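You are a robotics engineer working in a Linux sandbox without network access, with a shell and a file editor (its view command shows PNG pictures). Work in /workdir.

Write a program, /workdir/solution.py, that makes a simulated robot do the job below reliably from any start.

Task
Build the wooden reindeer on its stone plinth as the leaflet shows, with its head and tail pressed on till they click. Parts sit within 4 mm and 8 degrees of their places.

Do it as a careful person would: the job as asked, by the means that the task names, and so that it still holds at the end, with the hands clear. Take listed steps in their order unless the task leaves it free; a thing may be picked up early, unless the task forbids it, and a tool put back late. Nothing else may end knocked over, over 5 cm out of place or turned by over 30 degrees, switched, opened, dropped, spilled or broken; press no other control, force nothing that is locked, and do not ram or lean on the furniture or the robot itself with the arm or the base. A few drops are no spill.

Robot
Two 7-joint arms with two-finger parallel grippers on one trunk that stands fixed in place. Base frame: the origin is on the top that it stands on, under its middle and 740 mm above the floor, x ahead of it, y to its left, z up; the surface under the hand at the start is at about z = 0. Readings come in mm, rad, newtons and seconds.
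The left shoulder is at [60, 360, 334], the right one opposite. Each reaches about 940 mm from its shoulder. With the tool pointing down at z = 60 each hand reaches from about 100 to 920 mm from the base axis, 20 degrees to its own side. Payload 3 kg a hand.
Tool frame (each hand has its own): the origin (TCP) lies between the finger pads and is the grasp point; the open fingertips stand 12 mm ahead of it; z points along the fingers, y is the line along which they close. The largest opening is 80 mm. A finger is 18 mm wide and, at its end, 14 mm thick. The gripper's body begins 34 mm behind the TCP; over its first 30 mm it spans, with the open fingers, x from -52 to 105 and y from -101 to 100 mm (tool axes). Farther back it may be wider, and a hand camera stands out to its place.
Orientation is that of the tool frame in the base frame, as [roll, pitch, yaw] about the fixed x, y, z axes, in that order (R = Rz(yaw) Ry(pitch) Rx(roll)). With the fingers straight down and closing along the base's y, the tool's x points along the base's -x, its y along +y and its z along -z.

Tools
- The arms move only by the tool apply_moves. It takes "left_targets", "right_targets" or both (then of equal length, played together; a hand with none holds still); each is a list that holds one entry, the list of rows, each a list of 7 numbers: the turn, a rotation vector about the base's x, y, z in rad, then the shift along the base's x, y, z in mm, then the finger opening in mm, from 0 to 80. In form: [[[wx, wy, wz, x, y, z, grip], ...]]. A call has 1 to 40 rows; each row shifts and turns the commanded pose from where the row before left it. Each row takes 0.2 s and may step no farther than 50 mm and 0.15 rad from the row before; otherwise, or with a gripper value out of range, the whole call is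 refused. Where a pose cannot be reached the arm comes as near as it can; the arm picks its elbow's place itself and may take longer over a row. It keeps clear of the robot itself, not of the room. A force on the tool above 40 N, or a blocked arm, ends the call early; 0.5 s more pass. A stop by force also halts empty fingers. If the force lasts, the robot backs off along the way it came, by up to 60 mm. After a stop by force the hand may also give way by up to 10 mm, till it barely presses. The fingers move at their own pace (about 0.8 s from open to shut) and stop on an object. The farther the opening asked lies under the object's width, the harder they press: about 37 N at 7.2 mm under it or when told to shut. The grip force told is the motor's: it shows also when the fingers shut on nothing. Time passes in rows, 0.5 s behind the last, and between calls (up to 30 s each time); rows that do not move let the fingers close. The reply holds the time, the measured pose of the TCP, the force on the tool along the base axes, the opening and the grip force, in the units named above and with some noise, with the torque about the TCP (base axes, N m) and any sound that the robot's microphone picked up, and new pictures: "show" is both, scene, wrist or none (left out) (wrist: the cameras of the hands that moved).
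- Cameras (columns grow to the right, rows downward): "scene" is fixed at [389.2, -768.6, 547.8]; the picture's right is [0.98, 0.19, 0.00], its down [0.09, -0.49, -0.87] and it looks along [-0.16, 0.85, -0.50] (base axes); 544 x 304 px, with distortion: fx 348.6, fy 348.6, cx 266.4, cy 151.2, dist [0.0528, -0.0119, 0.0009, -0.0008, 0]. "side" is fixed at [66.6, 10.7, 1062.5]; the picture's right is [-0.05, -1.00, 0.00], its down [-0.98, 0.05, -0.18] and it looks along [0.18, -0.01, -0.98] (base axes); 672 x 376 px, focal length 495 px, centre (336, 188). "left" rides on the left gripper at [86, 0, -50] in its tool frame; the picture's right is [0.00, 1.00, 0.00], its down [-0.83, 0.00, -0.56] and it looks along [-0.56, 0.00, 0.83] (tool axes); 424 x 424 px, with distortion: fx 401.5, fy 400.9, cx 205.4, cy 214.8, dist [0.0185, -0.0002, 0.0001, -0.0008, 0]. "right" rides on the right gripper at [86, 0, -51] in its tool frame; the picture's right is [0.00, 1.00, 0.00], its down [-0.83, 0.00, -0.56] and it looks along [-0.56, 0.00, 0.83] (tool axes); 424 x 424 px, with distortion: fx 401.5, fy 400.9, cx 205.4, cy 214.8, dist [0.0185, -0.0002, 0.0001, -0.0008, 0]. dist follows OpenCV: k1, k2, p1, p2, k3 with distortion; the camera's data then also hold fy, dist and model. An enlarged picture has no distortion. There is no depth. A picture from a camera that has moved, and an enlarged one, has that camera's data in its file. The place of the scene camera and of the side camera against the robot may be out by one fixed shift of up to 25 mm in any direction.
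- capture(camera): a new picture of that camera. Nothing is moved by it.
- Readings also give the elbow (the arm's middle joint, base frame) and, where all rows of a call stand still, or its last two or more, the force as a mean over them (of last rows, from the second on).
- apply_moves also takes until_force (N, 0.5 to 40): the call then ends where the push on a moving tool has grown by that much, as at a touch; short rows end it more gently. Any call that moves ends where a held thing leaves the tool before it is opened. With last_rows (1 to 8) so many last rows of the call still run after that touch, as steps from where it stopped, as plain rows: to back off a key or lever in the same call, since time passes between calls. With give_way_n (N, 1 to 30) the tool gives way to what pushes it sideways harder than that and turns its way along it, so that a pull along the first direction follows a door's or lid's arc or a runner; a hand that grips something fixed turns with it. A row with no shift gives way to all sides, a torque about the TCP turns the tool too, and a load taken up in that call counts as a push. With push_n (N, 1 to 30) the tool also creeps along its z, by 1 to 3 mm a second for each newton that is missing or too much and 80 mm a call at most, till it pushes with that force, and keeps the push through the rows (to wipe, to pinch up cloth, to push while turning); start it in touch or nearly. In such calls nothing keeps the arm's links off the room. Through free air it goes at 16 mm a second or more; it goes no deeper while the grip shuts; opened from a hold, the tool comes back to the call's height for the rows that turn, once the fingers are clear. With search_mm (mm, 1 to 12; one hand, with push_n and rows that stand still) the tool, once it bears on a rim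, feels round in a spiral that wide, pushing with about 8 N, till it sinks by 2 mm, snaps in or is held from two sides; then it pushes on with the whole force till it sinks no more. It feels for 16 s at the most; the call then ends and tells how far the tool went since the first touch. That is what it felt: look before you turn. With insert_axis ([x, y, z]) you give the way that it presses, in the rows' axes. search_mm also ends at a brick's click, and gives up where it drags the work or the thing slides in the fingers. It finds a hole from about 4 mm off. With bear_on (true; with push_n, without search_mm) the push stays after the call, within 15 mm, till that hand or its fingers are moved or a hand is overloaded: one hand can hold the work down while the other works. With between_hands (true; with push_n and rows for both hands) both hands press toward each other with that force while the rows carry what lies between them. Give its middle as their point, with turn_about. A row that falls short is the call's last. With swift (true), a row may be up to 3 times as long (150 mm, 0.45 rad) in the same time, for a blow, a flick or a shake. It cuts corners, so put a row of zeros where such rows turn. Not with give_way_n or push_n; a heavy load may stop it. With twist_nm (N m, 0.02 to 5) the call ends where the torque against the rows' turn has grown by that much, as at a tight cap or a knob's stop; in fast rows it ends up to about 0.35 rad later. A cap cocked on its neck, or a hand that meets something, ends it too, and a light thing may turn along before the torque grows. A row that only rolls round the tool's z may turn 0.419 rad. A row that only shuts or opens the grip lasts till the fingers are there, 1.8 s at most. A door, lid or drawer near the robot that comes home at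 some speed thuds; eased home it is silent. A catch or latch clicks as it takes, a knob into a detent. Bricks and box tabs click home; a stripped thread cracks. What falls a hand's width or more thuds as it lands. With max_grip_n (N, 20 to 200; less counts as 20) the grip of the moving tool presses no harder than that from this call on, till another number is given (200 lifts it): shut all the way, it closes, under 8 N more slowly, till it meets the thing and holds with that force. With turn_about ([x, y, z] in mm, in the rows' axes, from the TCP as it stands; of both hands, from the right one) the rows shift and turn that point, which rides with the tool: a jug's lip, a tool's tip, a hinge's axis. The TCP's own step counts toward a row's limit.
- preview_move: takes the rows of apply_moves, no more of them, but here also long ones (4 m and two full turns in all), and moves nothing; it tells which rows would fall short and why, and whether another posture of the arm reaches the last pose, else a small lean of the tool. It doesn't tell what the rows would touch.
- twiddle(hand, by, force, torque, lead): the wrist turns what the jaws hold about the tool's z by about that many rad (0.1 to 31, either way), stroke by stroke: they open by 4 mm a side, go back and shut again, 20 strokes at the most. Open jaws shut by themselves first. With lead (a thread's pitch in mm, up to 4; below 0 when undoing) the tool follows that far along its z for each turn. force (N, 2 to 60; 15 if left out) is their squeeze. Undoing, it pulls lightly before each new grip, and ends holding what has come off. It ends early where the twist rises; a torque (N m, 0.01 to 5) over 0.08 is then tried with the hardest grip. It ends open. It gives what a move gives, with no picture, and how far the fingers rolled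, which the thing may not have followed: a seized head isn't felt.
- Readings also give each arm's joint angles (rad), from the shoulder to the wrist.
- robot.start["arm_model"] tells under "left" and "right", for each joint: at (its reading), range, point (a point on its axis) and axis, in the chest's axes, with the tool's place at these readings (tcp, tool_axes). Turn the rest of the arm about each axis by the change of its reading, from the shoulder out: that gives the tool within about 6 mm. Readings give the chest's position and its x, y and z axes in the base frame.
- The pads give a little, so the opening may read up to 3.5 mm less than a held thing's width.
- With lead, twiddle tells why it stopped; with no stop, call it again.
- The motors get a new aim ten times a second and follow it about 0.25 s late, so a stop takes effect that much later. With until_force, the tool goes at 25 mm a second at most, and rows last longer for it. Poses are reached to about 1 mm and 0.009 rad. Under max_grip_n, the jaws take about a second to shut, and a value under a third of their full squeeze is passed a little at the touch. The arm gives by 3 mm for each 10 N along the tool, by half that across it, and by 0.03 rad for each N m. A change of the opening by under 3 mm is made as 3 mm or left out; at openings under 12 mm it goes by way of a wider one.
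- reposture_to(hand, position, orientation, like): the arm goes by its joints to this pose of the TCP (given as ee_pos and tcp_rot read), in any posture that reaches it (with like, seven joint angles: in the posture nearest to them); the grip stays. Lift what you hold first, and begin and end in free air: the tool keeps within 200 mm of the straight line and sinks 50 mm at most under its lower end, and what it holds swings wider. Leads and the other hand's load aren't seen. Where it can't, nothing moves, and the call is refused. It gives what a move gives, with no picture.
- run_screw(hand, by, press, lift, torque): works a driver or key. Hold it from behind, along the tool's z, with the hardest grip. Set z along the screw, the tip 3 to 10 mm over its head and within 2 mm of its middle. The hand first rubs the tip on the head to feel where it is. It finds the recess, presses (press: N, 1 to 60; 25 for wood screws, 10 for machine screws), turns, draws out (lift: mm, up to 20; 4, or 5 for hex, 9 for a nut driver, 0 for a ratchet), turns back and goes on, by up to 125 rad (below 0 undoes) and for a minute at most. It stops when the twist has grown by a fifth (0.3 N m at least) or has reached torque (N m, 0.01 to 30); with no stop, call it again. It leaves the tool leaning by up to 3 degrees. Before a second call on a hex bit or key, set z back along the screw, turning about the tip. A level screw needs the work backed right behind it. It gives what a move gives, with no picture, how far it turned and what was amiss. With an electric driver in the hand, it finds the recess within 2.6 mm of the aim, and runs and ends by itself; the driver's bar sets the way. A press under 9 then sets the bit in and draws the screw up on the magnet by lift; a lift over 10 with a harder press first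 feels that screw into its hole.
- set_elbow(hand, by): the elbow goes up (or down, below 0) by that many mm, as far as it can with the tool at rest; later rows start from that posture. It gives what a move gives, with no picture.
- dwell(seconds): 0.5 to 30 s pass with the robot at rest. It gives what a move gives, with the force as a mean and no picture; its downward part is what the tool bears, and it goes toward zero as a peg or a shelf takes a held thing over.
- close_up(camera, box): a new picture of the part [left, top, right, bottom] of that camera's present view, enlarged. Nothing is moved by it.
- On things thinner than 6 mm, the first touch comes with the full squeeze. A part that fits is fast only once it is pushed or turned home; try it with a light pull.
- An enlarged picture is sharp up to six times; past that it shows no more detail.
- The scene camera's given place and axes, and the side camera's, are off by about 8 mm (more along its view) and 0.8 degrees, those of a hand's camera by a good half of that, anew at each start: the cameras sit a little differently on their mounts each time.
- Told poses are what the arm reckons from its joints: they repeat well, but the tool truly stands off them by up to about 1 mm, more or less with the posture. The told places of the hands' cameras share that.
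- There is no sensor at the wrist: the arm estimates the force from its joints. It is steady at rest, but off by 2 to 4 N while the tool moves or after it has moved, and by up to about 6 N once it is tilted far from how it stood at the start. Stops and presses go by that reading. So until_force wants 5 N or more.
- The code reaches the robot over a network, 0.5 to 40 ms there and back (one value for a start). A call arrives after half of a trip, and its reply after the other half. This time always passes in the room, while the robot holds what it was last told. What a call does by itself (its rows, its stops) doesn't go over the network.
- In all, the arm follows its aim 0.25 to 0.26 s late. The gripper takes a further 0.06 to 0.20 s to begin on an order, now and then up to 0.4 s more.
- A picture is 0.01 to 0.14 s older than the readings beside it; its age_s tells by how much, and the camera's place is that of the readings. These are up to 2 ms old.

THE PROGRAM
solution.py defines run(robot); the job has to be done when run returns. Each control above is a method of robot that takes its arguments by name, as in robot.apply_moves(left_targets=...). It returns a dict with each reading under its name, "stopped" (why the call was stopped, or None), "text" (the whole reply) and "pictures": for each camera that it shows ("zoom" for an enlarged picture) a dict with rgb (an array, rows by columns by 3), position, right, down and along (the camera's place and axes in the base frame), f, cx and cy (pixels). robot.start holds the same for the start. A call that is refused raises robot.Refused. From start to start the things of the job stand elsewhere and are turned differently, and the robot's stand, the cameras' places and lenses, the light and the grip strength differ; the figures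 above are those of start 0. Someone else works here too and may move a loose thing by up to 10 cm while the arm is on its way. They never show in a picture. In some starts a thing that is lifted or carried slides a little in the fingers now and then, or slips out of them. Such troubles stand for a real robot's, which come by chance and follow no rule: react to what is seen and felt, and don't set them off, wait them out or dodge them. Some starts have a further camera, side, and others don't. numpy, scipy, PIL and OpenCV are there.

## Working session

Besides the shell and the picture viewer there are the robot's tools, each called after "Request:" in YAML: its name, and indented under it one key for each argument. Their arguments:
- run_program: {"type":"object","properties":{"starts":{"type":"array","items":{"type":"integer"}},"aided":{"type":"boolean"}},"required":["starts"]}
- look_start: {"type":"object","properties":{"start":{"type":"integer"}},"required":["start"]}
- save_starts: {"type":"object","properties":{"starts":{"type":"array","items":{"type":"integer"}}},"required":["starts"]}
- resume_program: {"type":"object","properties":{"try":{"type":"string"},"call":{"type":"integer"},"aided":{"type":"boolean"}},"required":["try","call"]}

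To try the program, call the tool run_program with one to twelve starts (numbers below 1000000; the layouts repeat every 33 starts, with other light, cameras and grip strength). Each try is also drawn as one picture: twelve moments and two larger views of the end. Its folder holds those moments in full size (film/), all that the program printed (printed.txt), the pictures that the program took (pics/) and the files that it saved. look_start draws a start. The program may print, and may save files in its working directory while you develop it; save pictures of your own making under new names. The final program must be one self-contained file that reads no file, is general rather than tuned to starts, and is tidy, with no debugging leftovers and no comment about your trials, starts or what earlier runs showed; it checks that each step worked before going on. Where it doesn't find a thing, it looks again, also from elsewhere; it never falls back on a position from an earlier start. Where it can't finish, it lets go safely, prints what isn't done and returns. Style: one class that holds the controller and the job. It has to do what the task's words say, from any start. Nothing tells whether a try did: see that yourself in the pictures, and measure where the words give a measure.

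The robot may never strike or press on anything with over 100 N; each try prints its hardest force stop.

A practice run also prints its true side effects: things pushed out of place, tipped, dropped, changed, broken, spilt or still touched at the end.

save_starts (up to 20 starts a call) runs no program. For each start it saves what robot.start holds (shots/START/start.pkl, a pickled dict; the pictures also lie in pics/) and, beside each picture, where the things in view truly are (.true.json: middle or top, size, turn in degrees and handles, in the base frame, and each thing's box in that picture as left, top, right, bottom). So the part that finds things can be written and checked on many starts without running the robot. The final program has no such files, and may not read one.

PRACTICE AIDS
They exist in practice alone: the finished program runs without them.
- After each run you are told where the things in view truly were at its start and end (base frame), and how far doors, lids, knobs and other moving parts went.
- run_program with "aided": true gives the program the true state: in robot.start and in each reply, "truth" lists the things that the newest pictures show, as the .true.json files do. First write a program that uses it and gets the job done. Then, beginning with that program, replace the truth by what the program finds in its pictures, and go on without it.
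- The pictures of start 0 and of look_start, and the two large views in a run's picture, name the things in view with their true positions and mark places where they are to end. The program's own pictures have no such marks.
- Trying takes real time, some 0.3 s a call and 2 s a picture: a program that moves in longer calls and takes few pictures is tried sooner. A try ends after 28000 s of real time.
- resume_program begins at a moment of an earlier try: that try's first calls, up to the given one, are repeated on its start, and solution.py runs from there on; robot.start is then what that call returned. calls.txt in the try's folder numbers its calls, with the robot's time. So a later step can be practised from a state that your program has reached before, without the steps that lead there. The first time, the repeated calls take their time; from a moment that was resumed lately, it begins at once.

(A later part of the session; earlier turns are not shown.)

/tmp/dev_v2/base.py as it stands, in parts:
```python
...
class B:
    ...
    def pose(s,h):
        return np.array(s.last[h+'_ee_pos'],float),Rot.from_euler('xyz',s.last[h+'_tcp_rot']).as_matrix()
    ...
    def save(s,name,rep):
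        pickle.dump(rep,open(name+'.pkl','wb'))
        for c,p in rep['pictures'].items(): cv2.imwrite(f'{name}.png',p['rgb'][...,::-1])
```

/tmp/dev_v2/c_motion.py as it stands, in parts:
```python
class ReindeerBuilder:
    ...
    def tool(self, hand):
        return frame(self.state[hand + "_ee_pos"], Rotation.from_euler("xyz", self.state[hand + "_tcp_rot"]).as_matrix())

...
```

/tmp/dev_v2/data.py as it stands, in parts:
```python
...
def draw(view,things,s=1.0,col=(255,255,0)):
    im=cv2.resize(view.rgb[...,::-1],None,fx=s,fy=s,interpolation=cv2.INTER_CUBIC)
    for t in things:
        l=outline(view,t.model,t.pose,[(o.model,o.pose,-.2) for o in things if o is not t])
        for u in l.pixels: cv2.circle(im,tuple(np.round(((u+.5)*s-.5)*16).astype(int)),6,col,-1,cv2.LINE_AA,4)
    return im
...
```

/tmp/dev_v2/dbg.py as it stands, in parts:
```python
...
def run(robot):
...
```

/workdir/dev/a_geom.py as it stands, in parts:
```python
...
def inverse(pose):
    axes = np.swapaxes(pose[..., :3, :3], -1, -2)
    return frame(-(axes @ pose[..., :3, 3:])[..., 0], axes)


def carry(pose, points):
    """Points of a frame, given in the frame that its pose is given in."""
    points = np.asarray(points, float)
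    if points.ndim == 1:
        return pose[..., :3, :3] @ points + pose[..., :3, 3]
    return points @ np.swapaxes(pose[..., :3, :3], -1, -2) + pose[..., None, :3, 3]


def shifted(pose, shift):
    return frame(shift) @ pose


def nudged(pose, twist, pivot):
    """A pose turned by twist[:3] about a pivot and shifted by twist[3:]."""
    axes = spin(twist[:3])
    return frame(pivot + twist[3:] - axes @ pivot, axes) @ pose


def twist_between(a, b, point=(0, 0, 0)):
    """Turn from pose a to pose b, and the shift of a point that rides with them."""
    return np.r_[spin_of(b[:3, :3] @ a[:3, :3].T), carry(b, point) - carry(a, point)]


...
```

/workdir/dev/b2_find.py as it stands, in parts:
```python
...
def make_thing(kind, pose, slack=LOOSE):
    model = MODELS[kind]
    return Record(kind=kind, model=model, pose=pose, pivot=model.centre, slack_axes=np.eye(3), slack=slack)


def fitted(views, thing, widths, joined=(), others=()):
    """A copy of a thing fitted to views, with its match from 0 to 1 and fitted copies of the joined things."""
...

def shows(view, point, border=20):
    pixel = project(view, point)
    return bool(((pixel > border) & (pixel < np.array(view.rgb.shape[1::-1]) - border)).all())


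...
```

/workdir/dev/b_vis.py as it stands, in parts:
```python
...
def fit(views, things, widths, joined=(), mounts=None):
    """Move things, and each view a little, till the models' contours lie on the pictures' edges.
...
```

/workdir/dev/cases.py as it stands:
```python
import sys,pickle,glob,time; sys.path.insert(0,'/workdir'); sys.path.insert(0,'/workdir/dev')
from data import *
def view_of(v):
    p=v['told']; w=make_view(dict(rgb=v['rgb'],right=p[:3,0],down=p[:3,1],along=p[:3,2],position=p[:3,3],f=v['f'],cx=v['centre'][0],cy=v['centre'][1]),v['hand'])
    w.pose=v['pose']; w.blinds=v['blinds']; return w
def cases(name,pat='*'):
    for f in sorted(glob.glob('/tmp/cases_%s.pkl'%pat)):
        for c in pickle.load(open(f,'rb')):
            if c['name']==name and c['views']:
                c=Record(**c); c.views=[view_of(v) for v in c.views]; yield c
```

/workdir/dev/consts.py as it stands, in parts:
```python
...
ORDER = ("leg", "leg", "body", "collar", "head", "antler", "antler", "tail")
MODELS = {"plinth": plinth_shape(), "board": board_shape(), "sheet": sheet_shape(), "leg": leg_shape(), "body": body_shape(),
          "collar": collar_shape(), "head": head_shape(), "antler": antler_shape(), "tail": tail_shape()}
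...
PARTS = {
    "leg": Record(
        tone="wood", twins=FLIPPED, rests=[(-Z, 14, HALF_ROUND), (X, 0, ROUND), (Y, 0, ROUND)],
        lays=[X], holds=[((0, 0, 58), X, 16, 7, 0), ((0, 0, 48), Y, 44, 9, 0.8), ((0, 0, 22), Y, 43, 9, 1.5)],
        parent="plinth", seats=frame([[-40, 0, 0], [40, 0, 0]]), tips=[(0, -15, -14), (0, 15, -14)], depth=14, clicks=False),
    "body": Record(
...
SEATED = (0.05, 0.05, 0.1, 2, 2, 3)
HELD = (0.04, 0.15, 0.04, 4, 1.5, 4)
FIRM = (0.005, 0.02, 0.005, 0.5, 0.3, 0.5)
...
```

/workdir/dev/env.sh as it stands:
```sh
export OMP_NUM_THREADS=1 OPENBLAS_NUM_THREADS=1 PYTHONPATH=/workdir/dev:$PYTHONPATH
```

```bash
cd /workdir && . dev/env.sh && cat > /tmp/t2.py <<'E'
from cases import *
ims=[]
for pat,calls in (('*68',(303,451)),('*69',(387,435))):
  for c in cases('measure',pat):
    if c.call in calls:
        t=c.thing; t.slack=HELD; fit(c.views,[t],(3,2,1.2,.7,.4),c.built)
        row=[draw(v,[t]+c.built,1.1) for v in c.views]; ims+=row+[np.zeros_like(row[0])]*(3-len(row))
save(ims,3)
E
rm -f /tmp/m.png; python3 /tmp/t2.py; grep -n "" runs/013_start69/trace.txt | sed -n '/ 362 \|:362 /,$p' | grep -v "travel: FAILED" | cut -c1-230 | head -40
```

```text
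84:362 inspect: True right antler mid [ 349.  -264.1   44.3] [ 329.7 -265.1   18.6] yaw -87.2 tilt 3.1 agree [0.6  0.64] 
85:362 inspect: True right antler mid [ 349.  -264.1   44.3] [ 329.7 -265.1   18.6] yaw -87.2 tilt 3.1 agree [0.52 0.31 0.58 0.4  0.6  0.64] (5s)
86:362 best_plan: right cost 1.1 w 6.0 hold [-0.  18.4 44.3] slant 18 15 goal [343.  -63.6 197.5] yaw -1.5 tilt 0.5 q [0.11 0.11 0.18 2.8  0.1  0.55 0.15] [ 0.56 -0.14  0.33  2.44 -0.14  1.04 -0.57] 
87:372 pick: True gap 5.9 force [0.9 1.2 0.9] shift [0.   0.42 0.39] agree [0.76] 
88:380 measure: True agree [0.67 0.52] base [0.9  0.49 0.58 0.84 0.   0.76] inhand [-1.7  0.1 -0.2  0.8  4.4  0.8] off [ 1.4  0.2  0.3 -1.2 -2.9 36.8] 
91:387 measure: True agree [0.65 0.65 0.59] base [0.9  0.32 0.59 0.8  0.61 0.79] inhand [ 0.2  0.2  0.9  0.2 -1.   0. ] off [-2.  -0.  -1.4  0.4  2.5 21.9] 
92:392 measure: True agree [0.61 0.68] base [0.9  0.39 0.6  0.82 0.3  0.78] inhand [ 0.5  0.2  0.9  0.7 -0.8  0.1] off [-0.1 -0.2 -0.2 -0.3 -0.4 13.7] 
93:398 align: h 1.2 off [ 0.3 -0.2  0.3 -0.1  0.5 13.2] 
94:399 lower: True [17  7  1] F [-0.5  1.1  0.7] gap 5.9 off [ 0.2 -0.2  0.3  0.3  1.   0.3] 
95:403 seen_on_seat: NONE 
96:403 fit_part: antler FALSE (12s)
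97:409 inspect: True right antler mid [ 352.1 -323.8   44.2] [ 332.8 -324.8   18.6] yaw -87.4 tilt 3.2 agree [0.6 0.5] 
98:409 best_plan: left cost 0.8 w 6.0 hold [-0. 17. 42.] slant 3 0 goal [343.7 -63.8 197.8] yaw -1.6 tilt 0.3 q [ 1.1   0.98  0.09  1.27 -0.03  0.91 -1.94] [ 0.57 -0.03  0.39  2.37  0.01  0.8  -0.65] 
99:423 pick: True gap 5.9 force [-0.6  1.  -1.1] shift [-0.23  0.99  0.07] agree [0.71] 
100:430 measure: True agree [0.43 0.43] base [0.89 0.7  0.7  0.9  0.63 0.61] inhand [ 9.   0.9 -0.6  0.6 -8.3  1.8] off [-8.5 -1.6  0.5  0.1 -2.  38.9] 
101:435 measure: True agree [0.45 0.35 0.54] base [0.77 0.68 0.68 0.87 0.19 0.62] inhand [-0.5 -0.2 -1.6  0.4  0.1  0.1] off [12.8 -0.6  1.3  0.  -0.6 25.5] 
102:443 measure: False agree [0.19 0.26] base [0.21 0.16 0.43 0.13 0.11 0.12] inhand [-0.5 -0.2 -1.6  0.4  0.1  0.1] off [ 0.  -0.3 -0.2  0.3 -0.4 13.6] 
103:443 line_up: FAILED 
104:448 measure: False agree [0.14 0.17 0.1 ] base [0.16 0.11 0.1  0.26 0.13 0.15] inhand [-0.5 -0.2 -1.6  0.4  0.1  0.1] off [ 0.  -0.3 -0.1  0.1 -0.  21.1] 
105:448 line_up: FAILED 
106:453 measure: False agree [0.11 0.13 0.21] base [0.19 0.16 0.22 0.18 0.09 0.1 ] inhand [-0.5 -0.2 -1.6  0.4  0.1  0.1] off [ 0.   0.2 -0.2 -0.3 -0.2 20.3] 
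107:453 line_up: FAILED 
108:458 measure: True agree [0.53 0.24 0.54] base [0.87 0.56 0.72 0.78 0.13 0.21] inhand [-5.5 -0.1 -1.8 -0.3  2.4 -0.1] off [ 4.8 -0.9  3.8  3.7  0.7 19. ] 
109:466 measure: False agree [0.06 0.47] base [0.4  0.25 0.5  0.1  0.22 0.15] inhand [-5.5 -0.1 -1.8 -0.3  2.4 -0.1] off [ 0.4 -0.4  0.1 -0.4 -0.4 13.8] 
110:466 line_up: FAILED 
111:471 lower: False [39.9  8.   5. ] F [ 0.9 -0.7 -0.7] gap 5.9 off [   0.4   -0.5  -39.6 -188.   -52.1 -163.7] 
112:472 lower: True [23.   6.   1.2] F [-0.6 -0.6  1.6] gap 5.9 off [   0.3   -0.6  -39.6 -187.5  -52.6 -184.3] 
113:474 lay_down: laid at [ 170. -100.   38.] 
114:474 put_away: PUT AWAY 
115:474 fit_part: antler FALSE (14s)
116:491 inspect: False right antler mid [179.  -83.4  20.7] [ 158.3 -107.2   14.4] yaw 123.4 tilt 98.7 agree [0.28 0.13] 
117:491 inspect: False right antler mid [179.  -83.4  20.7] [ 158.3 -107.2   14.4] yaw 123.4 tilt 98.7 agree [0.12 0.17 0.3  0.59 0.28 0.13] (4s)
118:509 search: [385.3 -75.2  23.5] yaw 177.4 tilt 0.2
119:      tail [ 442. -195.    9.] tilt 89 sc 0.72
120:      antler [344. -45.  48.] tilt 1 sc 0.00 (11s)
121:509 fit_part: antler FALSE (15s)
122:522 inspect: False right antler mid [178.4 -79.9  34.8] [193.7 -73.6   7.2] yaw 132.4 tilt 12.5 agree [0.03 0.06] 
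123:522 inspect: False right antler mid [178.4 -79.9  34.8] [193.7 -73.6   7.2] yaw 132.4 tilt 12.5 agree [0.   0.15 0.28 0.51 0.03 0.06] (9s)
124:541 search: [385.3 -75.2  23.5] yaw 177.4 tilt 0.2
125:      tail [ 440. -195.   18.] tilt 90 sc 0.79
```

View /tmp/m.png

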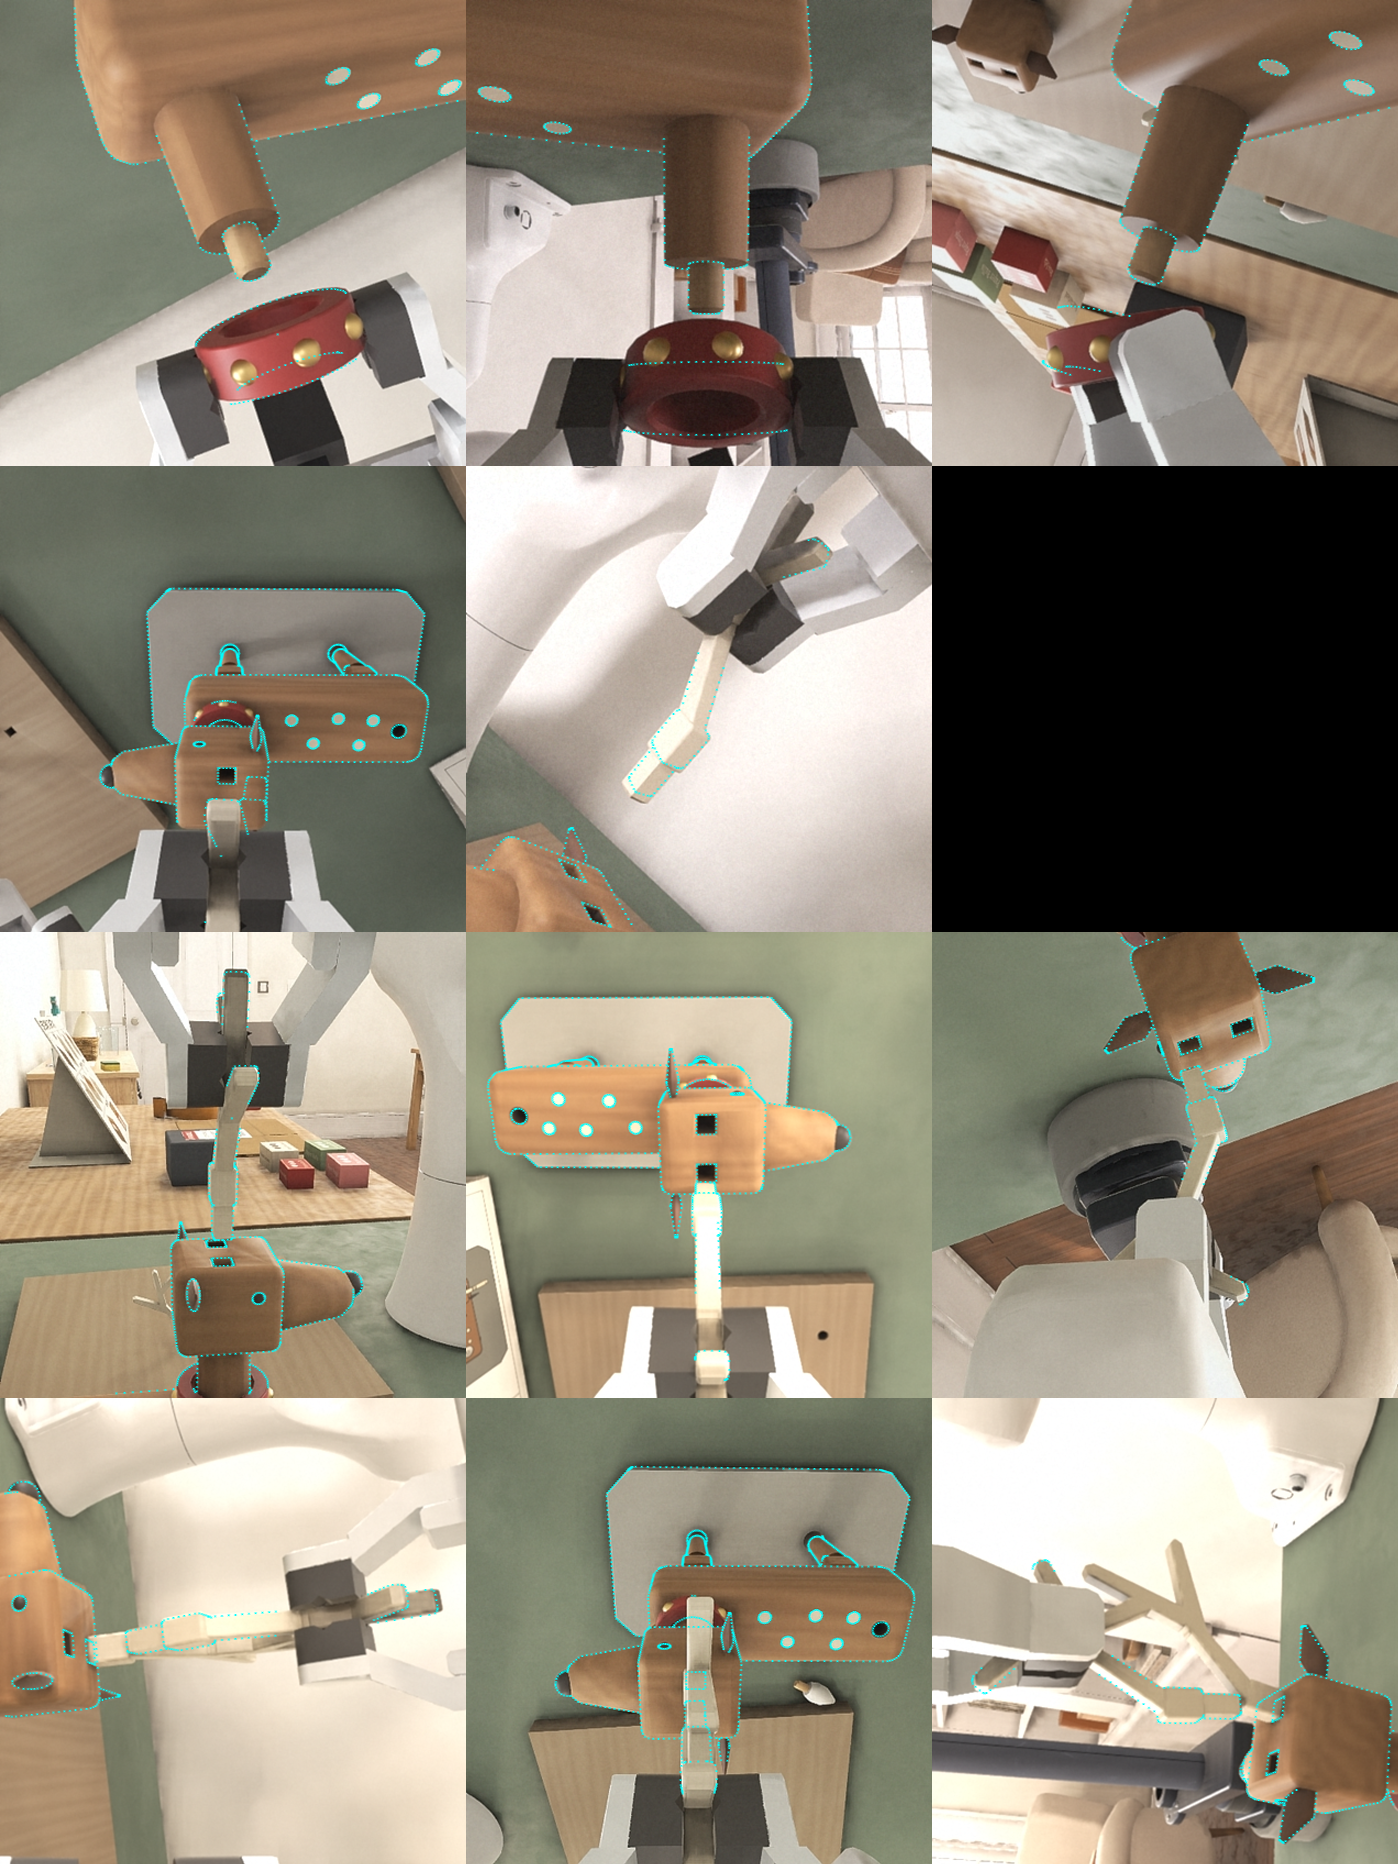

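```bash
cd /workdir && grep -v "travel: FAILED" runs/013_start68/trace.txt | sed -n '/inspect.*collar/,/DONE collar/p' | cut -c1-240; grep -h -v "travel: FAILED" runs/013_start77/trace.txt runs/013_start67/trace.txt runs/013_start69/trace.txt | grep -A9 'inspect.* collar' | grep -v inspect | cut -c1-240 | head -40;  grep -v "travel: FAILED" runs/013_start68/trace.txt | sed -n '/^4[3-6][0-9] /p' | cut -c1-240
```

```text
208 inspect: True right collar mid [ 141.2 -233.1   16.7] [ 141.2 -233.1   16.7] yaw -178.2 tilt 50.1 agree [0.5  0.52] 
208 best_plan: left cost 5.2 w 36 hold [ 6.7  0.  -7.3] slant 16 60 goal [345.3 -62.8 138.8] yaw -21.2 tilt 179.6 q [1.08 0.67 0.32 2.13 0.07 0.19 1.37] [ 0.87  0.75 -0.08  1.53  0.42  1.85  0.31] (10s)
     PREVIEW left hand would fall short: row 1, 2, 3, 4 (row 1: the arm would meet the robot's body; short by 8.0 mm and 0.0 rad; no clear posture reaches the last pose from here; it does with the tool turned by [-0.262, -0.017, 0.052] rad 
215 pick: False gap 47.9 force [-0.3  1.9  1.7] shift [-0.96  0.42  1.1 ] agree [0.79] 
215 fit_part: collar FALSE (11s)
222 inspect: True right collar mid [ 141.4 -233.    16.5] [ 141.4 -233.    16.5] yaw 177.9 tilt 50.1 agree [0.79 0.82] 
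222 best_plan: left cost 5.2 w 36 hold [-6.7  0.   7.3] slant 16 60 goal [345.3 -62.8 138.8] yaw 143.8 tilt 0.4 q [ 1.08  0.67  0.32  2.13  0.07  0.19 -1.77] [ 0.61  0.84  0.36  1.42  0.05  1.91 -2.78] (9s)
     PREVIEW left hand would fall short: row 1, 2, 3, 4 (row 1: the arm would meet the robot's body; short by 11.0 mm and 0.017 rad; no clear posture reaches the last pose from here; it does with the tool turned by [-0.262, -0.017, 0.052] r
229 pick: False gap 47.9 force [-0.2 -0.4  2.5] shift [-1.69 -0.08 -0.61] agree [0.7] 
229 fit_part: collar FALSE (10s)
235 inspect: True right collar mid [ 141.4 -232.8   16.7] [ 141.4 -232.8   16.7] yaw 178.9 tilt 50.2 agree [0.8  0.82] 
235 best_plan: DETOUR left cost 8.3 w 36 hold [-7.8  0.   6. ] slant 42 0 goal [190.   12.   17.3] yaw 45.0 tilt 90.0 q [0.81 0.78 0.51 1.97 0.73 0.59 0.61] [ 1.03  0.34  0.09  2.74 -0.41  0.07 -0.83] (25s)
250 pick: True gap 33.7 force [-0.4 -0.8  0.5] shift [-0.53 -0.19  0.74] agree [0.83] 
253 lower: False [40.1  8.   5. ] F [ 1.  -0.1  2.7] gap 33.7 off  
254 lower: True [23.   6.   1.2] F [0.4 0.1 3.1] gap 33.7 off  
256 lay_down: laid at [190.  12.  18.] 
256 fit_part: collar FALSE (27s)
261 inspect: True left collar mid [190.2  12.3  16.7] [190.2  12.3  16.7] yaw -27.6 tilt 90.0 agree [0.76 0.83] 
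261 best_plan: right cost 3.6 w 36 hold [ 4.6  0.  -8.8] slant 45 45 goal [345.3 -62.8 138.8] yaw -21.2 tilt 179.6 q [ 1.13  0.6  -0.    2.13  0.26  1.18  0.15] [ 0.51  0.2   0.05  2.37  0.64  1.19 -2.65] (10s)
275 pick: True gap 33.9 force [-0.4  0.3 -3.4] shift [-0.74 -0.32 -0.05] agree [0.74] 
282 measure: True agree [0.38 0.73] base [0.   0.   0.   0.72] inhand [ 1.2  3.8  0.1  2.3 -0.5  1.5] off [-0.1  4.2 -0.9 -4.9  2.4 72.6] 
288 measure: True agree [0.63 0.78 0.79] base [0.   0.   0.   0.84] inhand [-0.1  0.8  0.2 -0.4 -0.2  1. ] off [ 0.8 -3.5  0.6  3.3 -2.1 51. ] 
291 measure: True agree [0.61 0.7 ] base [0.   0.   0.   0.81] inhand [ 0.2  3.7  0.2  0.9 -0.3  1.3] off [ 1.1  3.   0.1 -2.7  1.1 46.2] 
294 align: h 1.2 off [ 0.1  0.3  0.2 -0.2  0.1 44.6] 
295 lower: True [48  7  1] F [ 1.5 -1.7 -0.3] gap 33.9 off [ 0.1  0.3  0.2  0.2 -0.5 33.8] 
296 lower: True [38.8 14.   0.7] F [ 2.8 -2.3 -1.4] gap 33.9 off [ 0.3  0.3  0.2  0.6 -0.6 24.4] 
296 slide_home: FAILED 
303 measure: True agree [0.77 0.81 0.56] base [0.   0.   0.   0.84] inhand [ 0.3 34.2  0.4 -3.4 -1.   0.7] off [11.1 28.5  0.8 -1.   0.3 53.7] 
311 measure: True agree [0.52 0.83] base [0.68 0.56 0.   0.81] inhand [ 0.3 33.8  0.4 -4.2 -1.1  0.6] off [-0.2 -0.6 -0.3  0.9 -0.2 44.9] 
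317 align: h 1.2 off [-0.2  0.2 -0.2 -0.2  0.7 44.1] 
319 lower: True [48  7  1] F [ 1.  -1.7 -1.7] gap 33.9 off [-0.  -0.1 -0.2  0.9  0.2  0.3] 
323 seen_on_seat: agree [0.77 0.79] off [ 0.1 -0.7 -1.6  0.7  0.4 -0. ] 
323 fit_part: DONE collar mid [346.8 -63.8 137.5] rel [42.3  0.3 46. ] yaw -1.6 tilt 0.7 t=548
308 best_plan: left cost 2.5 w 36 hold [ 0.   0.  -9.5] slant 1 0 goal [383.6 -11.3 137.8] yaw -91.8 tilt 179.8 q [ 1.12  0.61  0.24  2.18 -0.38  0.41 -0.98] [ 0.56  0.16  0.29  2.43 -0.08  0.56 -0.69] (9s)
320 pick: True gap 33.6 force [0.6 0.4 1.8] shift [ 0.53 -0.94  1.21] agree [0.74] 
327 measure: True agree [0.8  0.68] base [0.82 0.   0.   0.8 ] inhand [-0.9 -0.2  0.4  0.4  1.5  0. ] off [-0.3 -1.1  0.3  0.6  0.2 68.2] 
332 measure: True agree [0.57 0.73 0.73] base [0.85 0.   0.64 0.79] inhand [-0.7 -1.1  0.7  0.7  0.7 -0.4] off [-0.6  0.2  0.5  0.3 -0.2 51.9] 
338 measure: True agree [0.77 0.71] base [0.84 0.   0.66 0.78] inhand [-0.5 -0.8  0.7  0.3  0.7 -0.3] off [ 0.1  0.5 -0.   0.3 -0.3 44.9] 
344 align: h 1.2 off [ 0.3 -0.4 -0.  -0.5 -0.2 44.5] 
346 lower: True [48  7  1] F [0.4 0.5 3.3] gap 33.6 off [ 0.3 -0.4 -0.  -0.2 -0.6  0.2] 
350 seen_on_seat: NONE 
350 fit_part: collar FALSE (14s)
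378 search: [385.1  32.   22. ] yaw 87.1 tilt 0.5
      tail [ 331. -288.   31.] tilt 5 sc 0.61
      head [ 251. -245.   37.] tilt 1 sc 0.55
      antler [ 351. -216.   45.] tilt 3 sc 0.53
      antler [ 350. -156.   44.] tilt 2 sc 0.44 (17s)
378 fit_part: collar FALSE (19s)
396 search: [385.1  32.   22. ] yaw 87.1 tilt 0.5
      tail [ 331. -286.   26.] tilt 4 sc 0.76
      head [ 250. -242.   31.] tilt 1 sc 0.66
--
216 best_plan: right cost 5.3 w 36 hold [ 1.3  0.  -6.6] slant 15 75 goal [365.2 -26.2 139.3] yaw 81.6 tilt 179.9 q [ 0.54  0.3   0.12  2.73 -0.59  0.38 -0.15] [ 0.61  0.85  0.52  1.6  -0.62  2.14 -3.21] (10s)
229 pick: True gap 34.1 force [-0.8 -1.   0.1] shift [ 0.21 -0.37  0.1 ] agree [0.81] 
238 measure: True agree [0.85 0.84] base [0.52 0.   0.   0.79] inhand [ 0.1  0.1 -0.1  0.1  0.   0.7] off [ 0.1 -0.2 -0.3 -0.4 -1.3 70.9] 
245 measure: True agree [0.82 0.84 0.44] base [0.71 0.   0.49 0.82] inhand [ 0.1  0.1 -0.1 -0.8  0.  -0.5] off [ 0.7 -0.3  0.1 -0.3  0.2 51.3] 
253 measure: True agree [0.44 0.81] base [0.   0.   0.   0.84] inhand [ 0.1  0.4 -0.1 -0.8 -0.  -0.9] off [-0.3  0.2  0.   0.8 -0.4 44.8] 
259 align: h 1.2 off [-0.3  0.2 -0.5 -0.2 -0.2 44.4] 
261 lower: True [48  7  1] F [ 0.7 -2.3  2.5] gap 34.1 off [-0.3  0.2 -0.5  0.  -0.4  0.2] 
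265 seen_on_seat: agree [0.75 0.65] off [ 0.5 -1.6  3.6  0.  -0.5 -0.3] 
265 fit_part: DONE collar mid [365.7 -26.4 137.9] rel [42.9  0.5 45.7] yaw 3.5 tilt 1.7 t=381
--
256 best_plan: left cost 2.3 w 36 hold [ 0.   0.  -9.5] slant 1 0 goal [341.  -70.7 139.7] yaw -107.4 tilt 179.7 q [ 1.35  0.62 -0.07  2.11  0.08  0.42 -0.06] [ 0.66  0.21  0.33  2.35 -0.11  0.6  -0.81] (11s)
270 pick: True gap 33.7 force [-0.6 -0.7 -1.3] shift [-1.58  0.27  1.01] agree [0.81] 
278 measure: True agree [0.57 0.31] base [0.72 0.   0.   0.69] inhand [ 0.8  2.5  0.3  4.5 -1.2  3.8] off [ 2.2  0.4  0.6 -0.2  5.5 74.8] 
283 measure: True agree [0.72 0.78 0.66] base [0.74 0.72 0.53 0.74] inhand [ 0.7 -1.  -0.7 -0.5 -0.2 -0.5] off [-2.9  0.9 -1.1 -1.5 -5.  48. ] 
286 measure: True agree [0.75 0.69] base [0.72 0.7  0.5  0.74] inhand [ 0.8 -1.1 -0.7 -0.3 -0.4  0. ] off [-0.  -0.  -0.3  0.2  0.1 45.3] 
292 align: h 1.2 off [ 0.  -0.2  0.3  0.2 -0.9 44.1] 
294 lower: True [48  7  1] F [-1.8  0.   0.3] gap 33.7 off [ 0.  -0.2  0.3  0.4 -1.   0.4] 
298 seen_on_seat: agree [0.75 0.78] off [-0.6  0.2 -0.4  0.5 -0.5 -0.3] 
298 fit_part: DONE collar mid [341.9 -72.6 138.3] rel [42.5  0.4 45.7] yaw -0.4 tilt 0.6 t=448
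431 inspect: True right antler mid [ 304.2 -235.    43.4] [ 285.  -234.3   17.6] yaw -92.5 tilt 2.9 agree [0.67 0.55] 
431 best_plan: left cost 1.1 w 6.0 hold [ 0.  16.2 41.9] slant 12 15 goal [341.2 -56.8 195.5] yaw 53.5 tilt 0.5 q [ 1.12  0.67  0.09  1.88 -0.48  0.55 -1.6 ] [0.78 0.07 0.18 2.2  0.08 1.11 0.28] 
444 pick: True gap 5.9 force [0.7 0.3 1.1] shift [-0.24  0.74 -0.1 ] agree [0.69] 
451 measure: False agree [0.3 0.2] base [0.48 0.28 0.43 0.42 0.51 0.51] inhand [ 0.  0.  0.  0.  0. -0.] off [-0.   0.   0.1 -0.4  0.1 37.8] 
456 measure: True agree [0.6  0.52 0.66] base [0.84 0.66 0.65 0.85 0.5  0.75] inhand [-1.  -0.2 -0.8  0.  -0.5 -0.5] off [ 0.5  0.9  1.1 -0.4  0.4 21.3] 
459 measure: True agree [0.57 0.69] base [0.9  0.69 0.68 0.87 0.54 0.76] inhand [-2.2 -0.6 -0.8 -0.  -0.1  0. ] off [ 0.5  0.9  0.1 -1.   0.3 13.9] 
465 align: h 1.2 off [ 0.   0.3  0.1  0.2 -0.5 13. ] 
466 lower: True [17  7  1] F [-1.   0.7  3. ] gap 5.9 off [ 0.1  0.4  0.2 -0.2 -0.3  0.4] 
```

```bash
cd /workdir && . dev/env.sh && cat > /tmp/t2.py <<'E'
from cases import *
ims=[]
for pat,calls in (('*68',(282,288,291)),):
  for c in cases('measure',pat):
    if c.call in calls:
        t=c.thing; t.slack=HELD; tool=c.tool; pivot=carry(t.pose,t.pivot); tries=[]
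        for tilt,x,z in itertools.product((-.7,-0.35, 0, 0.35,.7), (-5, 0, 5), (-5, 0, 5, 10)):
            s=copy.copy(t); s.pose=nudged(t.pose, np.r_[tilt * tool[:3, 1], tool[:3, :3] @ [x, 0, z]], pivot)
            tries.append(fitted(c.views,s,(3,2,1.2,.7,.4),c.built))
        tries.sort(key=lambda r:-r.match)
        for r in tries[:40:8]: print(c.call,'%.2f'%r.match,(twist_between(inverse(tool)@t.pose,inverse(tool)@r.pose,t.pivot)*[57,57,57,1,1,1]).round(1))
        t=tries[0]; fit(c.views,[t],(3,2,1.2,.7,.4),c.built)
        row=[draw(v,[t]+c.built,1.1) for v in c.views]; ims+=row+[np.zeros_like(row[0])]*(3-len(row))
save(ims,3)
E
rm -f /tmp/m.png; python3 /tmp/t2.py
```

```text
282 0.68 [-0.4 -4.3  0.3 -2.3  0.5 -0.4]
282 0.61 [-0.8 -5.2  0.8  2.4 -1.3 -3.7]
282 0.46 [  0.3 -17.8  -0.4  -2.6   1.4  -2.9]
282 0.43 [ 0.6 24.  -0.8 -2.9 -0.6 -7.5]
282 0.38 [ 1.2 21.2 -2.2  2.1  2.7  3.4]
288 0.86 [ 1.1  2.8 -0.9  2.2 -0.5 -1.4]
288 0.86 [ 1.   2.8 -0.9  2.  -0.5 -1.4]
288 0.65 [ 0.2  0.4 -0.2 -0.9 -0.4  0.3]
288 0.44 [  0.3 -10.   -0.7   3.6   2.   -4.9]
288 0.39 [ 0.7 32.1 -0.8 -7.  -2.4 -3.7]
291 0.74 [-0.2 -2.1  0.1 -3.9  0.4  2. ]
291 0.72 [-0.3 -2.5  0.2 -4.2  0.4  2.2]
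291 0.52 [ -0.4 -12.8   0.3   6.    0.2  -6.6]
291 0.44 [ -2.2 -38.5   1.3   8.5   0.6   0.1]
291 0.42 [-1.3 27.7  3.   4.8  0.6  4.1]
```

View /tmp/m.png

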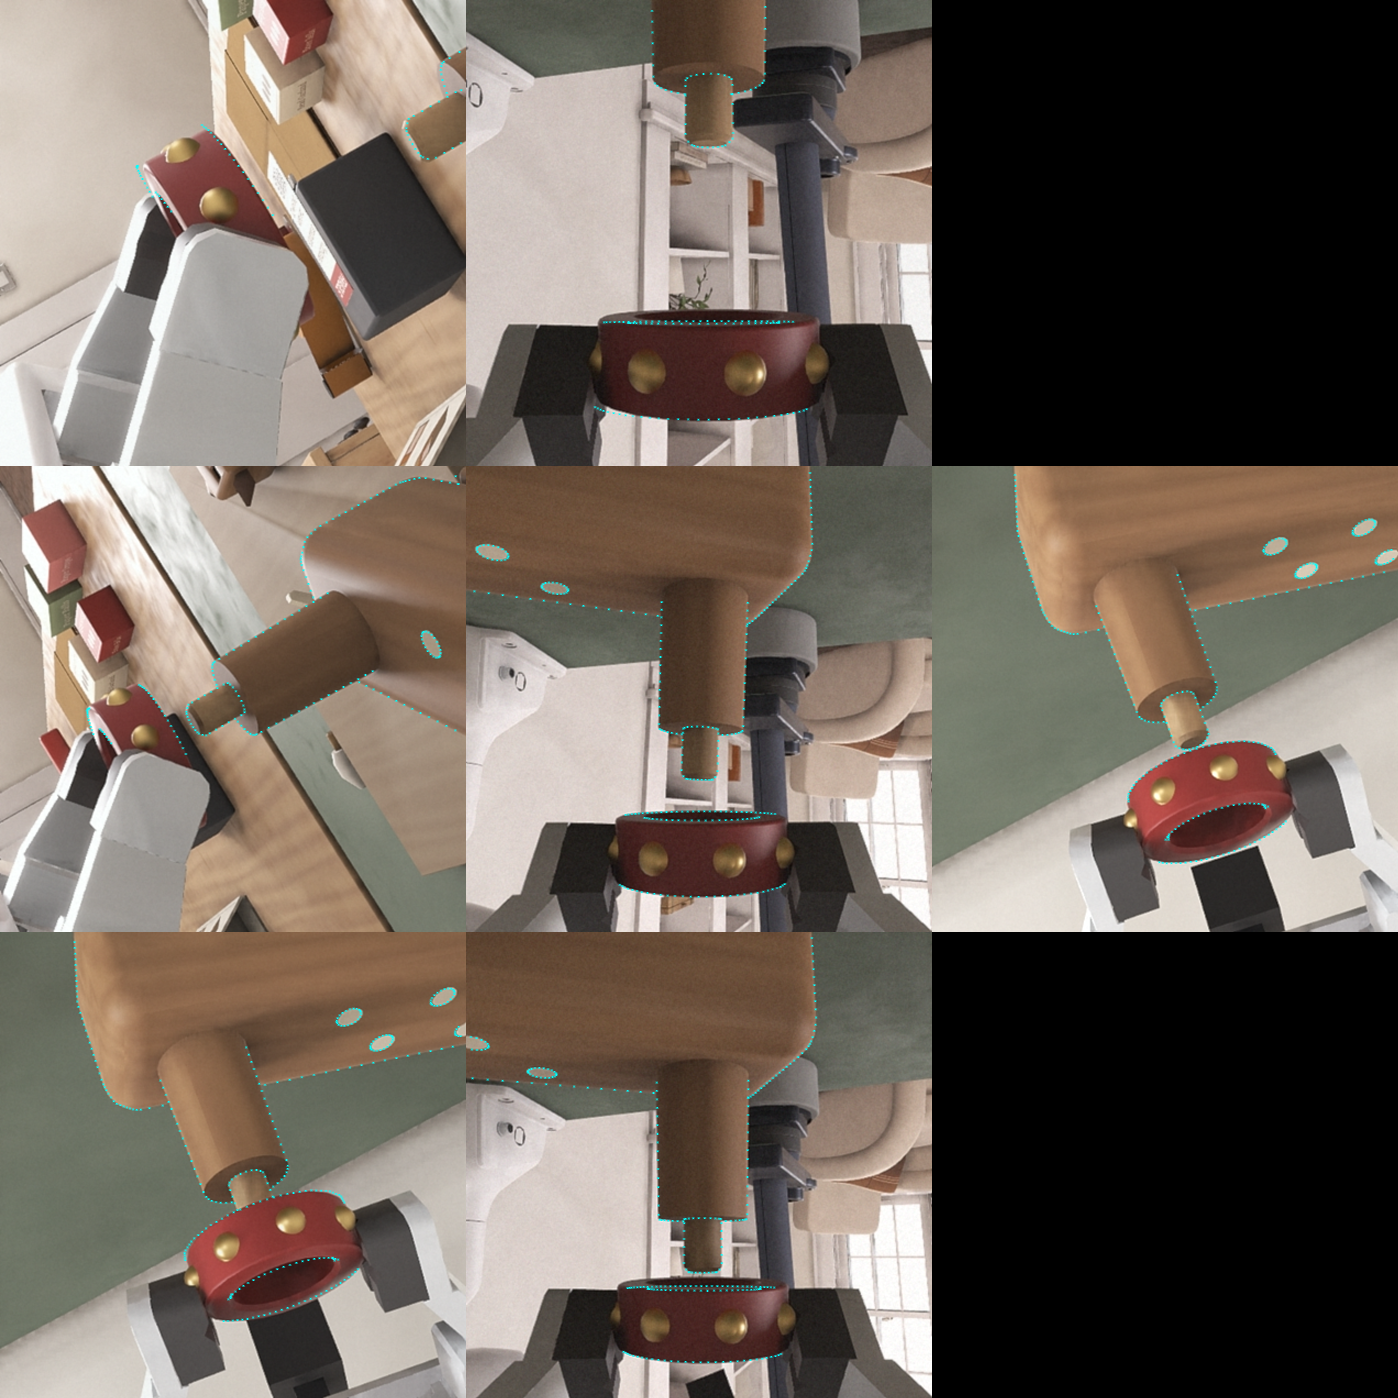

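```bash
cd /workdir && . dev/env.sh && python3 - <<'E'
p='dev/b2_find.py'; s=open(p).read()
s=s.replace('''def shows(view''','''def best_fit(views, starts, joined):
    """The best fit of a thing from several starts (the likeliest first), to views brought in line with joined things."""
    views, joined = [copy.copy(view) for view in views], [copy.copy(other) for other in joined]
    fit(views, [], (3, 2, 1.2, 0.7), joined)
    tries = [fitted(views, start, (2.5, 1.4, 0.7), others=joined) for start in starts]
    best = max(tries, key=lambda thing: thing.match + 0.03 * (thing is tries[0]))
    return fitted(views, best, (0.9, 0.6, 0.4), joined)


def moved(thing, twist):
    """A copy of a thing, turned about its pivot and shifted, along its slack axes."""
    thing = copy.copy(thing)
    thing.pose = nudged(thing.pose, np.kron(np.eye(2), thing.slack_axes) @ twist, carry(thing.pose, thing.pivot))
    return thing


def shows(view''')
open(p,'w').write(s)
p='dev/consts.py'; s=open(p).read()
s=s.replace("HELD = (0.04, 0.15, 0.04, 4, 1.5, 4)","HELD = (0.015, 0.12, 0.015, 4, 1, 4)")
s=s.replace("BLUSH =","""# How a part may have turned and slid between the pads, along the tool's axes.
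SLIPS = [(0, tilt, 0, x, 0, z) for tilt in (0, -0.12, 0.12, -0.35, 0.35, -0.6, 0.6) for x in (0, -5, 5) for z in (0, -5, 5, 10, 15)]

BLUSH =""")
open(p,'w').write(s)
E
./dev/mk.sh
cat > /tmp/t1.py <<'E'
from cases import *
for c in cases('measure',sys.argv[1]):
    t=c.thing; firm=c.slack[3]<1; t.slack=FIRM if firm else HELD; t0=time.time()
    r=best_fit(c.views,[moved(t,s) for s in SLIPS[:1 if firm else None]],c.built)
    i=inverse(c.tool); d=twist_between(i@t.pose,i@r.pose,t.pivot)*[57,57,57,1,1,1]
    print(c.run[-2:],c.call,t.kind,len(c.views),'F' if firm else 'H','%.2f'%r.match,d.round(1) if abs(d).max()>1.5 else '','%.0fs'%(time.time()-t0))
E
(python3 /tmp/t1.py '*67'; python3 /tmp/t1.py '*68') > /tmp/o1 & (python3 /tmp/t1.py '*69'; python3 /tmp/t1.py '*77') > /tmp/o2; wait; paste /tmp/o1 /tmp/o2 | column -t -s$'\t'
```

```text
bash: column: command not found
```

```bash
paste /tmp/o1 /tmp/o2 | sed 's/  */ /g' | awk -F'\t' '{printf "%-66s| %s\n",$1,$2}'
```

```text
67 68 leg 2 H 0.89 2s                                             | 69 102 leg 2 H 0.90 [ 0.3 0.4 -0.6 -2.8 0.1 2. ] 2s
67 77 leg 3 H 0.90 3s                                             | 69 108 leg 3 H 0.89 3s
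67 82 leg 2 F 0.89 0s                                             | 69 116 leg 2 F 0.88 0s
67 88 leg 2 H 0.89 2s                                             | 69 124 leg 3 H 0.89 3s
67 91 leg 2 F 0.89 0s                                             | 69 127 leg 2 F 0.90 0s
67 128 leg 2 H 0.83 2s                                            | 69 164 leg 2 H 0.91 2s
67 133 leg 3 H 0.83 3s                                            | 69 170 leg 3 H 0.88 3s
67 141 leg 2 F 0.84 0s                                            | 69 178 leg 2 F 0.81 0s
67 175 body 2 H 0.88 2s                                           | 69 224 body 2 H 0.83 2s
67 180 body 3 H 0.89 3s                                           | 69 229 body 3 H 0.83 [-0.3 -0. 0.2 -0. 1.6 0.9] 3s
67 188 body 2 F 0.82 0s                                           | 69 237 body 2 F 0.79 0s
67 194 body 3 H 0.88 3s                                           | 69 278 collar 2 H 0.83 1s
67 200 body 2 F 0.87 0s                                           | 69 283 collar 3 H 0.80 [-0.3 -3.5 0.1 -5.5 1. 3.9] 2s
67 238 collar 2 H 0.90 1s                                         | 69 286 collar 2 F 0.75 0s
67 245 collar 3 H 0.88 2s                                         | 69 324 head 2 H 0.78 2s
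67 253 collar 2 F 0.81 0s                                         | 69 329 head 3 H 0.78 3s
67 291 head 2 H 0.79 2s                                           | 69 332 head 2 F 0.77 0s
67 297 head 3 H 0.79 3s                                           | 69 380 antler 2 H 0.74 1s
67 305 head 2 F 0.75 0s                                           | 69 387 antler 3 H 0.71 [-0.1 1.8 0.6 -4.8 -0.6 -2.3] 2s
67 345 antler 2 H 0.79 1s                                         | 69 392 antler 2 F 0.70 0s
67 350 antler 3 H 0.74 2s                                         | 69 430 antler 2 H 0.48 [-0.2 -2.4 -1.1 -0.9 0.2 -0.9] 1s
67 353 antler 2 F 0.72 0s                                         | 69 435 antler 3 H 0.50 [ 1.1 9.6 -0.7 -8.5 0.6 -2.1] 2s
67 387 antler 2 H 0.70 2s                                         | 69 443 antler 2 F 0.25 [ 0.1 -3.5 0.1 0.7 0.1 0.4] 0s
67 393 antler 3 H 0.68 3s                                         | 69 448 antler 3 H 0.37 [ 0. 3.4 0.3 0.8 1.2 -1. ] 3s
67 401 antler 2 F 0.68 0s                                         | 69 453 antler 3 H 0.38 [-0.4 7.5 0.6 1. 1.2 0.1] 3s
67 414 antler 3 H 0.68 3s                                         | 69 458 antler 3 H 0.47 [-0.3 5. 1. 1. 1. 0.3] 2s
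67 419 antler 2 F 0.68 0s                                         | 69 466 antler 2 F 0.42 0s
67 453 tail 2 H 0.75 1s                                           | 77 172 leg 2 H 0.85 [-0.6 -0.8 -0.2 -1.8 -0.4 -1. ] 2s
67 459 tail 3 H 0.73 2s                                           | 77 179 leg 3 H 0.86 3s
67 466 tail 2 F 0.71 0s                                           | 77 185 leg 2 F 0.85 0s
68 88 leg 2 H 0.85 2s                                             | 77 223 leg 2 H 0.87 2s
68 96 leg 3 H 0.87 4s                                             | 77 228 leg 3 H 0.84 3s
68 99 leg 2 F 0.86 0s                                             | 77 236 leg 2 F 0.86 0s
68 134 leg 2 H 0.87 2s                                            | 77 242 leg 3 H 0.84 3s
68 142 leg 3 H 0.88 3s                                            | 77 246 leg 2 F 0.84 0s
68 145 leg 2 F 0.87 0s                                            | 77 280 body 2 H 0.89 [ 0.3 0.3 0.5 -1.8 0.1 0.8] 2s
68 180 body 2 H 0.83 [ 0.1 -0.1 0.2 -2.2 0.7 0.1] 2s              | 77 285 body 3 H 0.86 3s
68 185 body 3 H 0.85 3s                                           | 77 290 body 3 H 0.85 3s
68 190 body 2 F 0.84 0s                                           | 77 293 body 2 F 0.86 0s
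68 282 collar 2 H 0.81 1s                                         | 77 327 collar 2 H 0.83 1s
68 288 collar 3 H 0.86 [ 1.1 2.7 -0.8 2.1 -0.6 -1.4] 2s           | 77 332 collar 3 H 0.81 2s
68 291 collar 2 F 0.66 [-0.1 -2.7 0.1 -1.1 0.1 0.5] 0s            | 77 338 collar 2 F 0.80 0s
68 303 collar 3 H 0.85 [ -0.2 -30. 0.1 2.4 0.4 -0.5] 2s           | 
68 311 collar 2 F 0.82 0s                                         | 
68 360 head 2 H 0.86 2s                                           | 
68 370 head 3 H 0.78 3s                                           | 
68 373 head 2 F 0.80 0s                                           | 
68 382 head 3 H 0.81 3s                                           | 
68 385 head 2 F 0.84 0s                                           | 
68 451 antler 2 H 0.68 1s                                         | 
68 456 antler 3 H 0.69 2s                                         | 
68 459 antler 2 F 0.73 0s                                         | 
68 493 antler 2 H 0.68 2s                                         | 
68 498 antler 3 H 0.66 3s                                         | 
68 501 antler 2 F 0.70 0s                                         | 
68 563 tail 2 H 0.74 1s                                           | 
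68 568 tail 3 H 0.78 2s                                           | 
68 575 tail 2 F 0.77 0s                                           | 
```

```bash
cd /workdir && . dev/env.sh && cat > /tmp/t3.py <<'E'
from cases import *
def seat(views,kind,seat,built):
    return best_fit(views,[make_thing(kind, shifted(seat, h * Z), SEATED) for h in np.arange(0, PARTS[kind].depth + 3, 3)],built)
for c in cases('seen_on_seat',sys.argv[1]):
    r=seat(c.views,c.kind,c.seat,c.built); d=twist_between(c.seat,r.pose)*[57,57,57,1,1,1]
    s='%s %d %s %s %.2f %s'%(c.run[-2:],c.call,c.kind,c.result,r.match,d.round(1))
    built=r.joined+[r]
    if r.match>.5:
      for k in set(ORDER[len(built)-1:]):
        par=[b for b in built if b.kind==PARTS[k].parent]
        if par and (k!='body' or len(built)==3):
            for st in par[0].pose@PARTS[k].seats:
                if all(np.linalg.norm(b.pose[:3,3]-st[:3,3])>8 for b in built if b.kind==k) and all(shows(v,carry(st,MODELS[k].centre),0) for v in c.views): s+=' NEG %s %.2f'%(k,seat(c.views,k,st,built).match)
    print(s)
E
(python3 /tmp/t3.py '*67'; python3 /tmp/t3.py '*68') > /tmp/o1 & (python3 /tmp/t3.py '*69'; python3 /tmp/t3.py '*77') > /tmp/o2; wait; cat /tmp/o1 /tmp/o2 | sed 's/  */ /g'
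```

```text
67 103 leg True 0.91 [-0.2 0.1 0.3 -0.5 -0. 0.8]
67 152 leg True 0.84 [ 0. 0.1 -0.7 0.3 -0.4 0.5]
67 210 body True 0.84 [ 0.1 -0.2 -0.1 0.4 0.3 -0.2] NEG head 0.10 NEG collar 0.24
67 265 collar True 0.81 [ 0.6 -1.2 2.3 0.2 -1.2 0.5] NEG head 0.08
67 321 head True 0.74 [-0.3 -0.4 0.7 0.7 0.1 0.1] NEG antler 0.21
67 362 antler True 0.73 [-3.5 0.9 0.3 0.3 0.4 0.3] NEG antler 0.12
67 430 antler True 0.69 [ 3. -0.5 -0.9 -0.1 -0.6 0.5]
67 477 tail True 0.82 [-0.6 -0.1 2.8 0.7 -0.3 0.5]
68 110 leg True 0.87 [-0.2 0.1 -0.1 -0.5 0.4 -0.1] NEG leg 0.18
68 155 leg True 0.89 [-0. -0. 0.5 -0.4 -0.1 0.5]
68 201 body True 0.82 [ 0. -0.3 0. 0.4 0.7 0.8] NEG collar 0.36 NEG head 0.37 NEG tail 0.18
68 323 collar True 0.83 [ 0.4 -0.7 -2.2 1. 1. 0.3] NEG head 0.23
68 399 head True 0.79 [-0. -0.4 -0.4 0.4 -0.1 -0.3] NEG antler 0.13 NEG antler 0.16
68 470 antler True 0.66 [-1.7 -3. 0.5 0. 0.5 0.6] NEG antler 0.22
68 512 antler True 0.71 [2.8 2.8 0.5 0.6 0.2 0.4]
68 533 tail False 0.00 [0. 0. 0. 0. 0. 0.]
68 585 tail True 0.80 [0.5 0. 0.6 0.8 1.4 0.2]
69 138 leg True 0.91 [-0. 0.1 0.2 0.4 -0.2 0.5] NEG leg 0.21
69 189 leg True 0.86 [-0.8 -0. -0.5 -0.1 0.4 0.1]
69 248 body True 0.80 [-0.2 0.2 -0.4 0.1 -0.1 0.7] NEG tail 0.25 NEG head 0.11 NEG collar 0.32
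69 298 collar True 0.85 [-0.5 0.3 0.5 0.4 -1.2 0.4] NEG head 0.24
69 348 head True 0.77 [-0.5 -0.6 0.2 0.4 0.2 1. ] NEG antler 0.18
69 403 antler False 0.76 [-4.6 0.4 -0. 0.3 1.2 0.3] NEG antler 0.16
77 88 leg False 0.00 [0. 0. 0. 0. 0. 0.]
77 196 leg True 0.87 [ 0.2 0.1 -0. 0.9 -0.1 0.2] NEG leg 0.18
77 253 leg True 0.86 [ 0. 0.2 -0.3 0.4 -0.1 0.4]
77 299 body True 0.82 [-0.1 -0.1 0.3 -0.2 0.6 0.1] NEG head 0.20 NEG collar 0.28
77 350 collar False 0.81 [-0.7 0.8 2.5 -0.9 -0.6 0.2]
```

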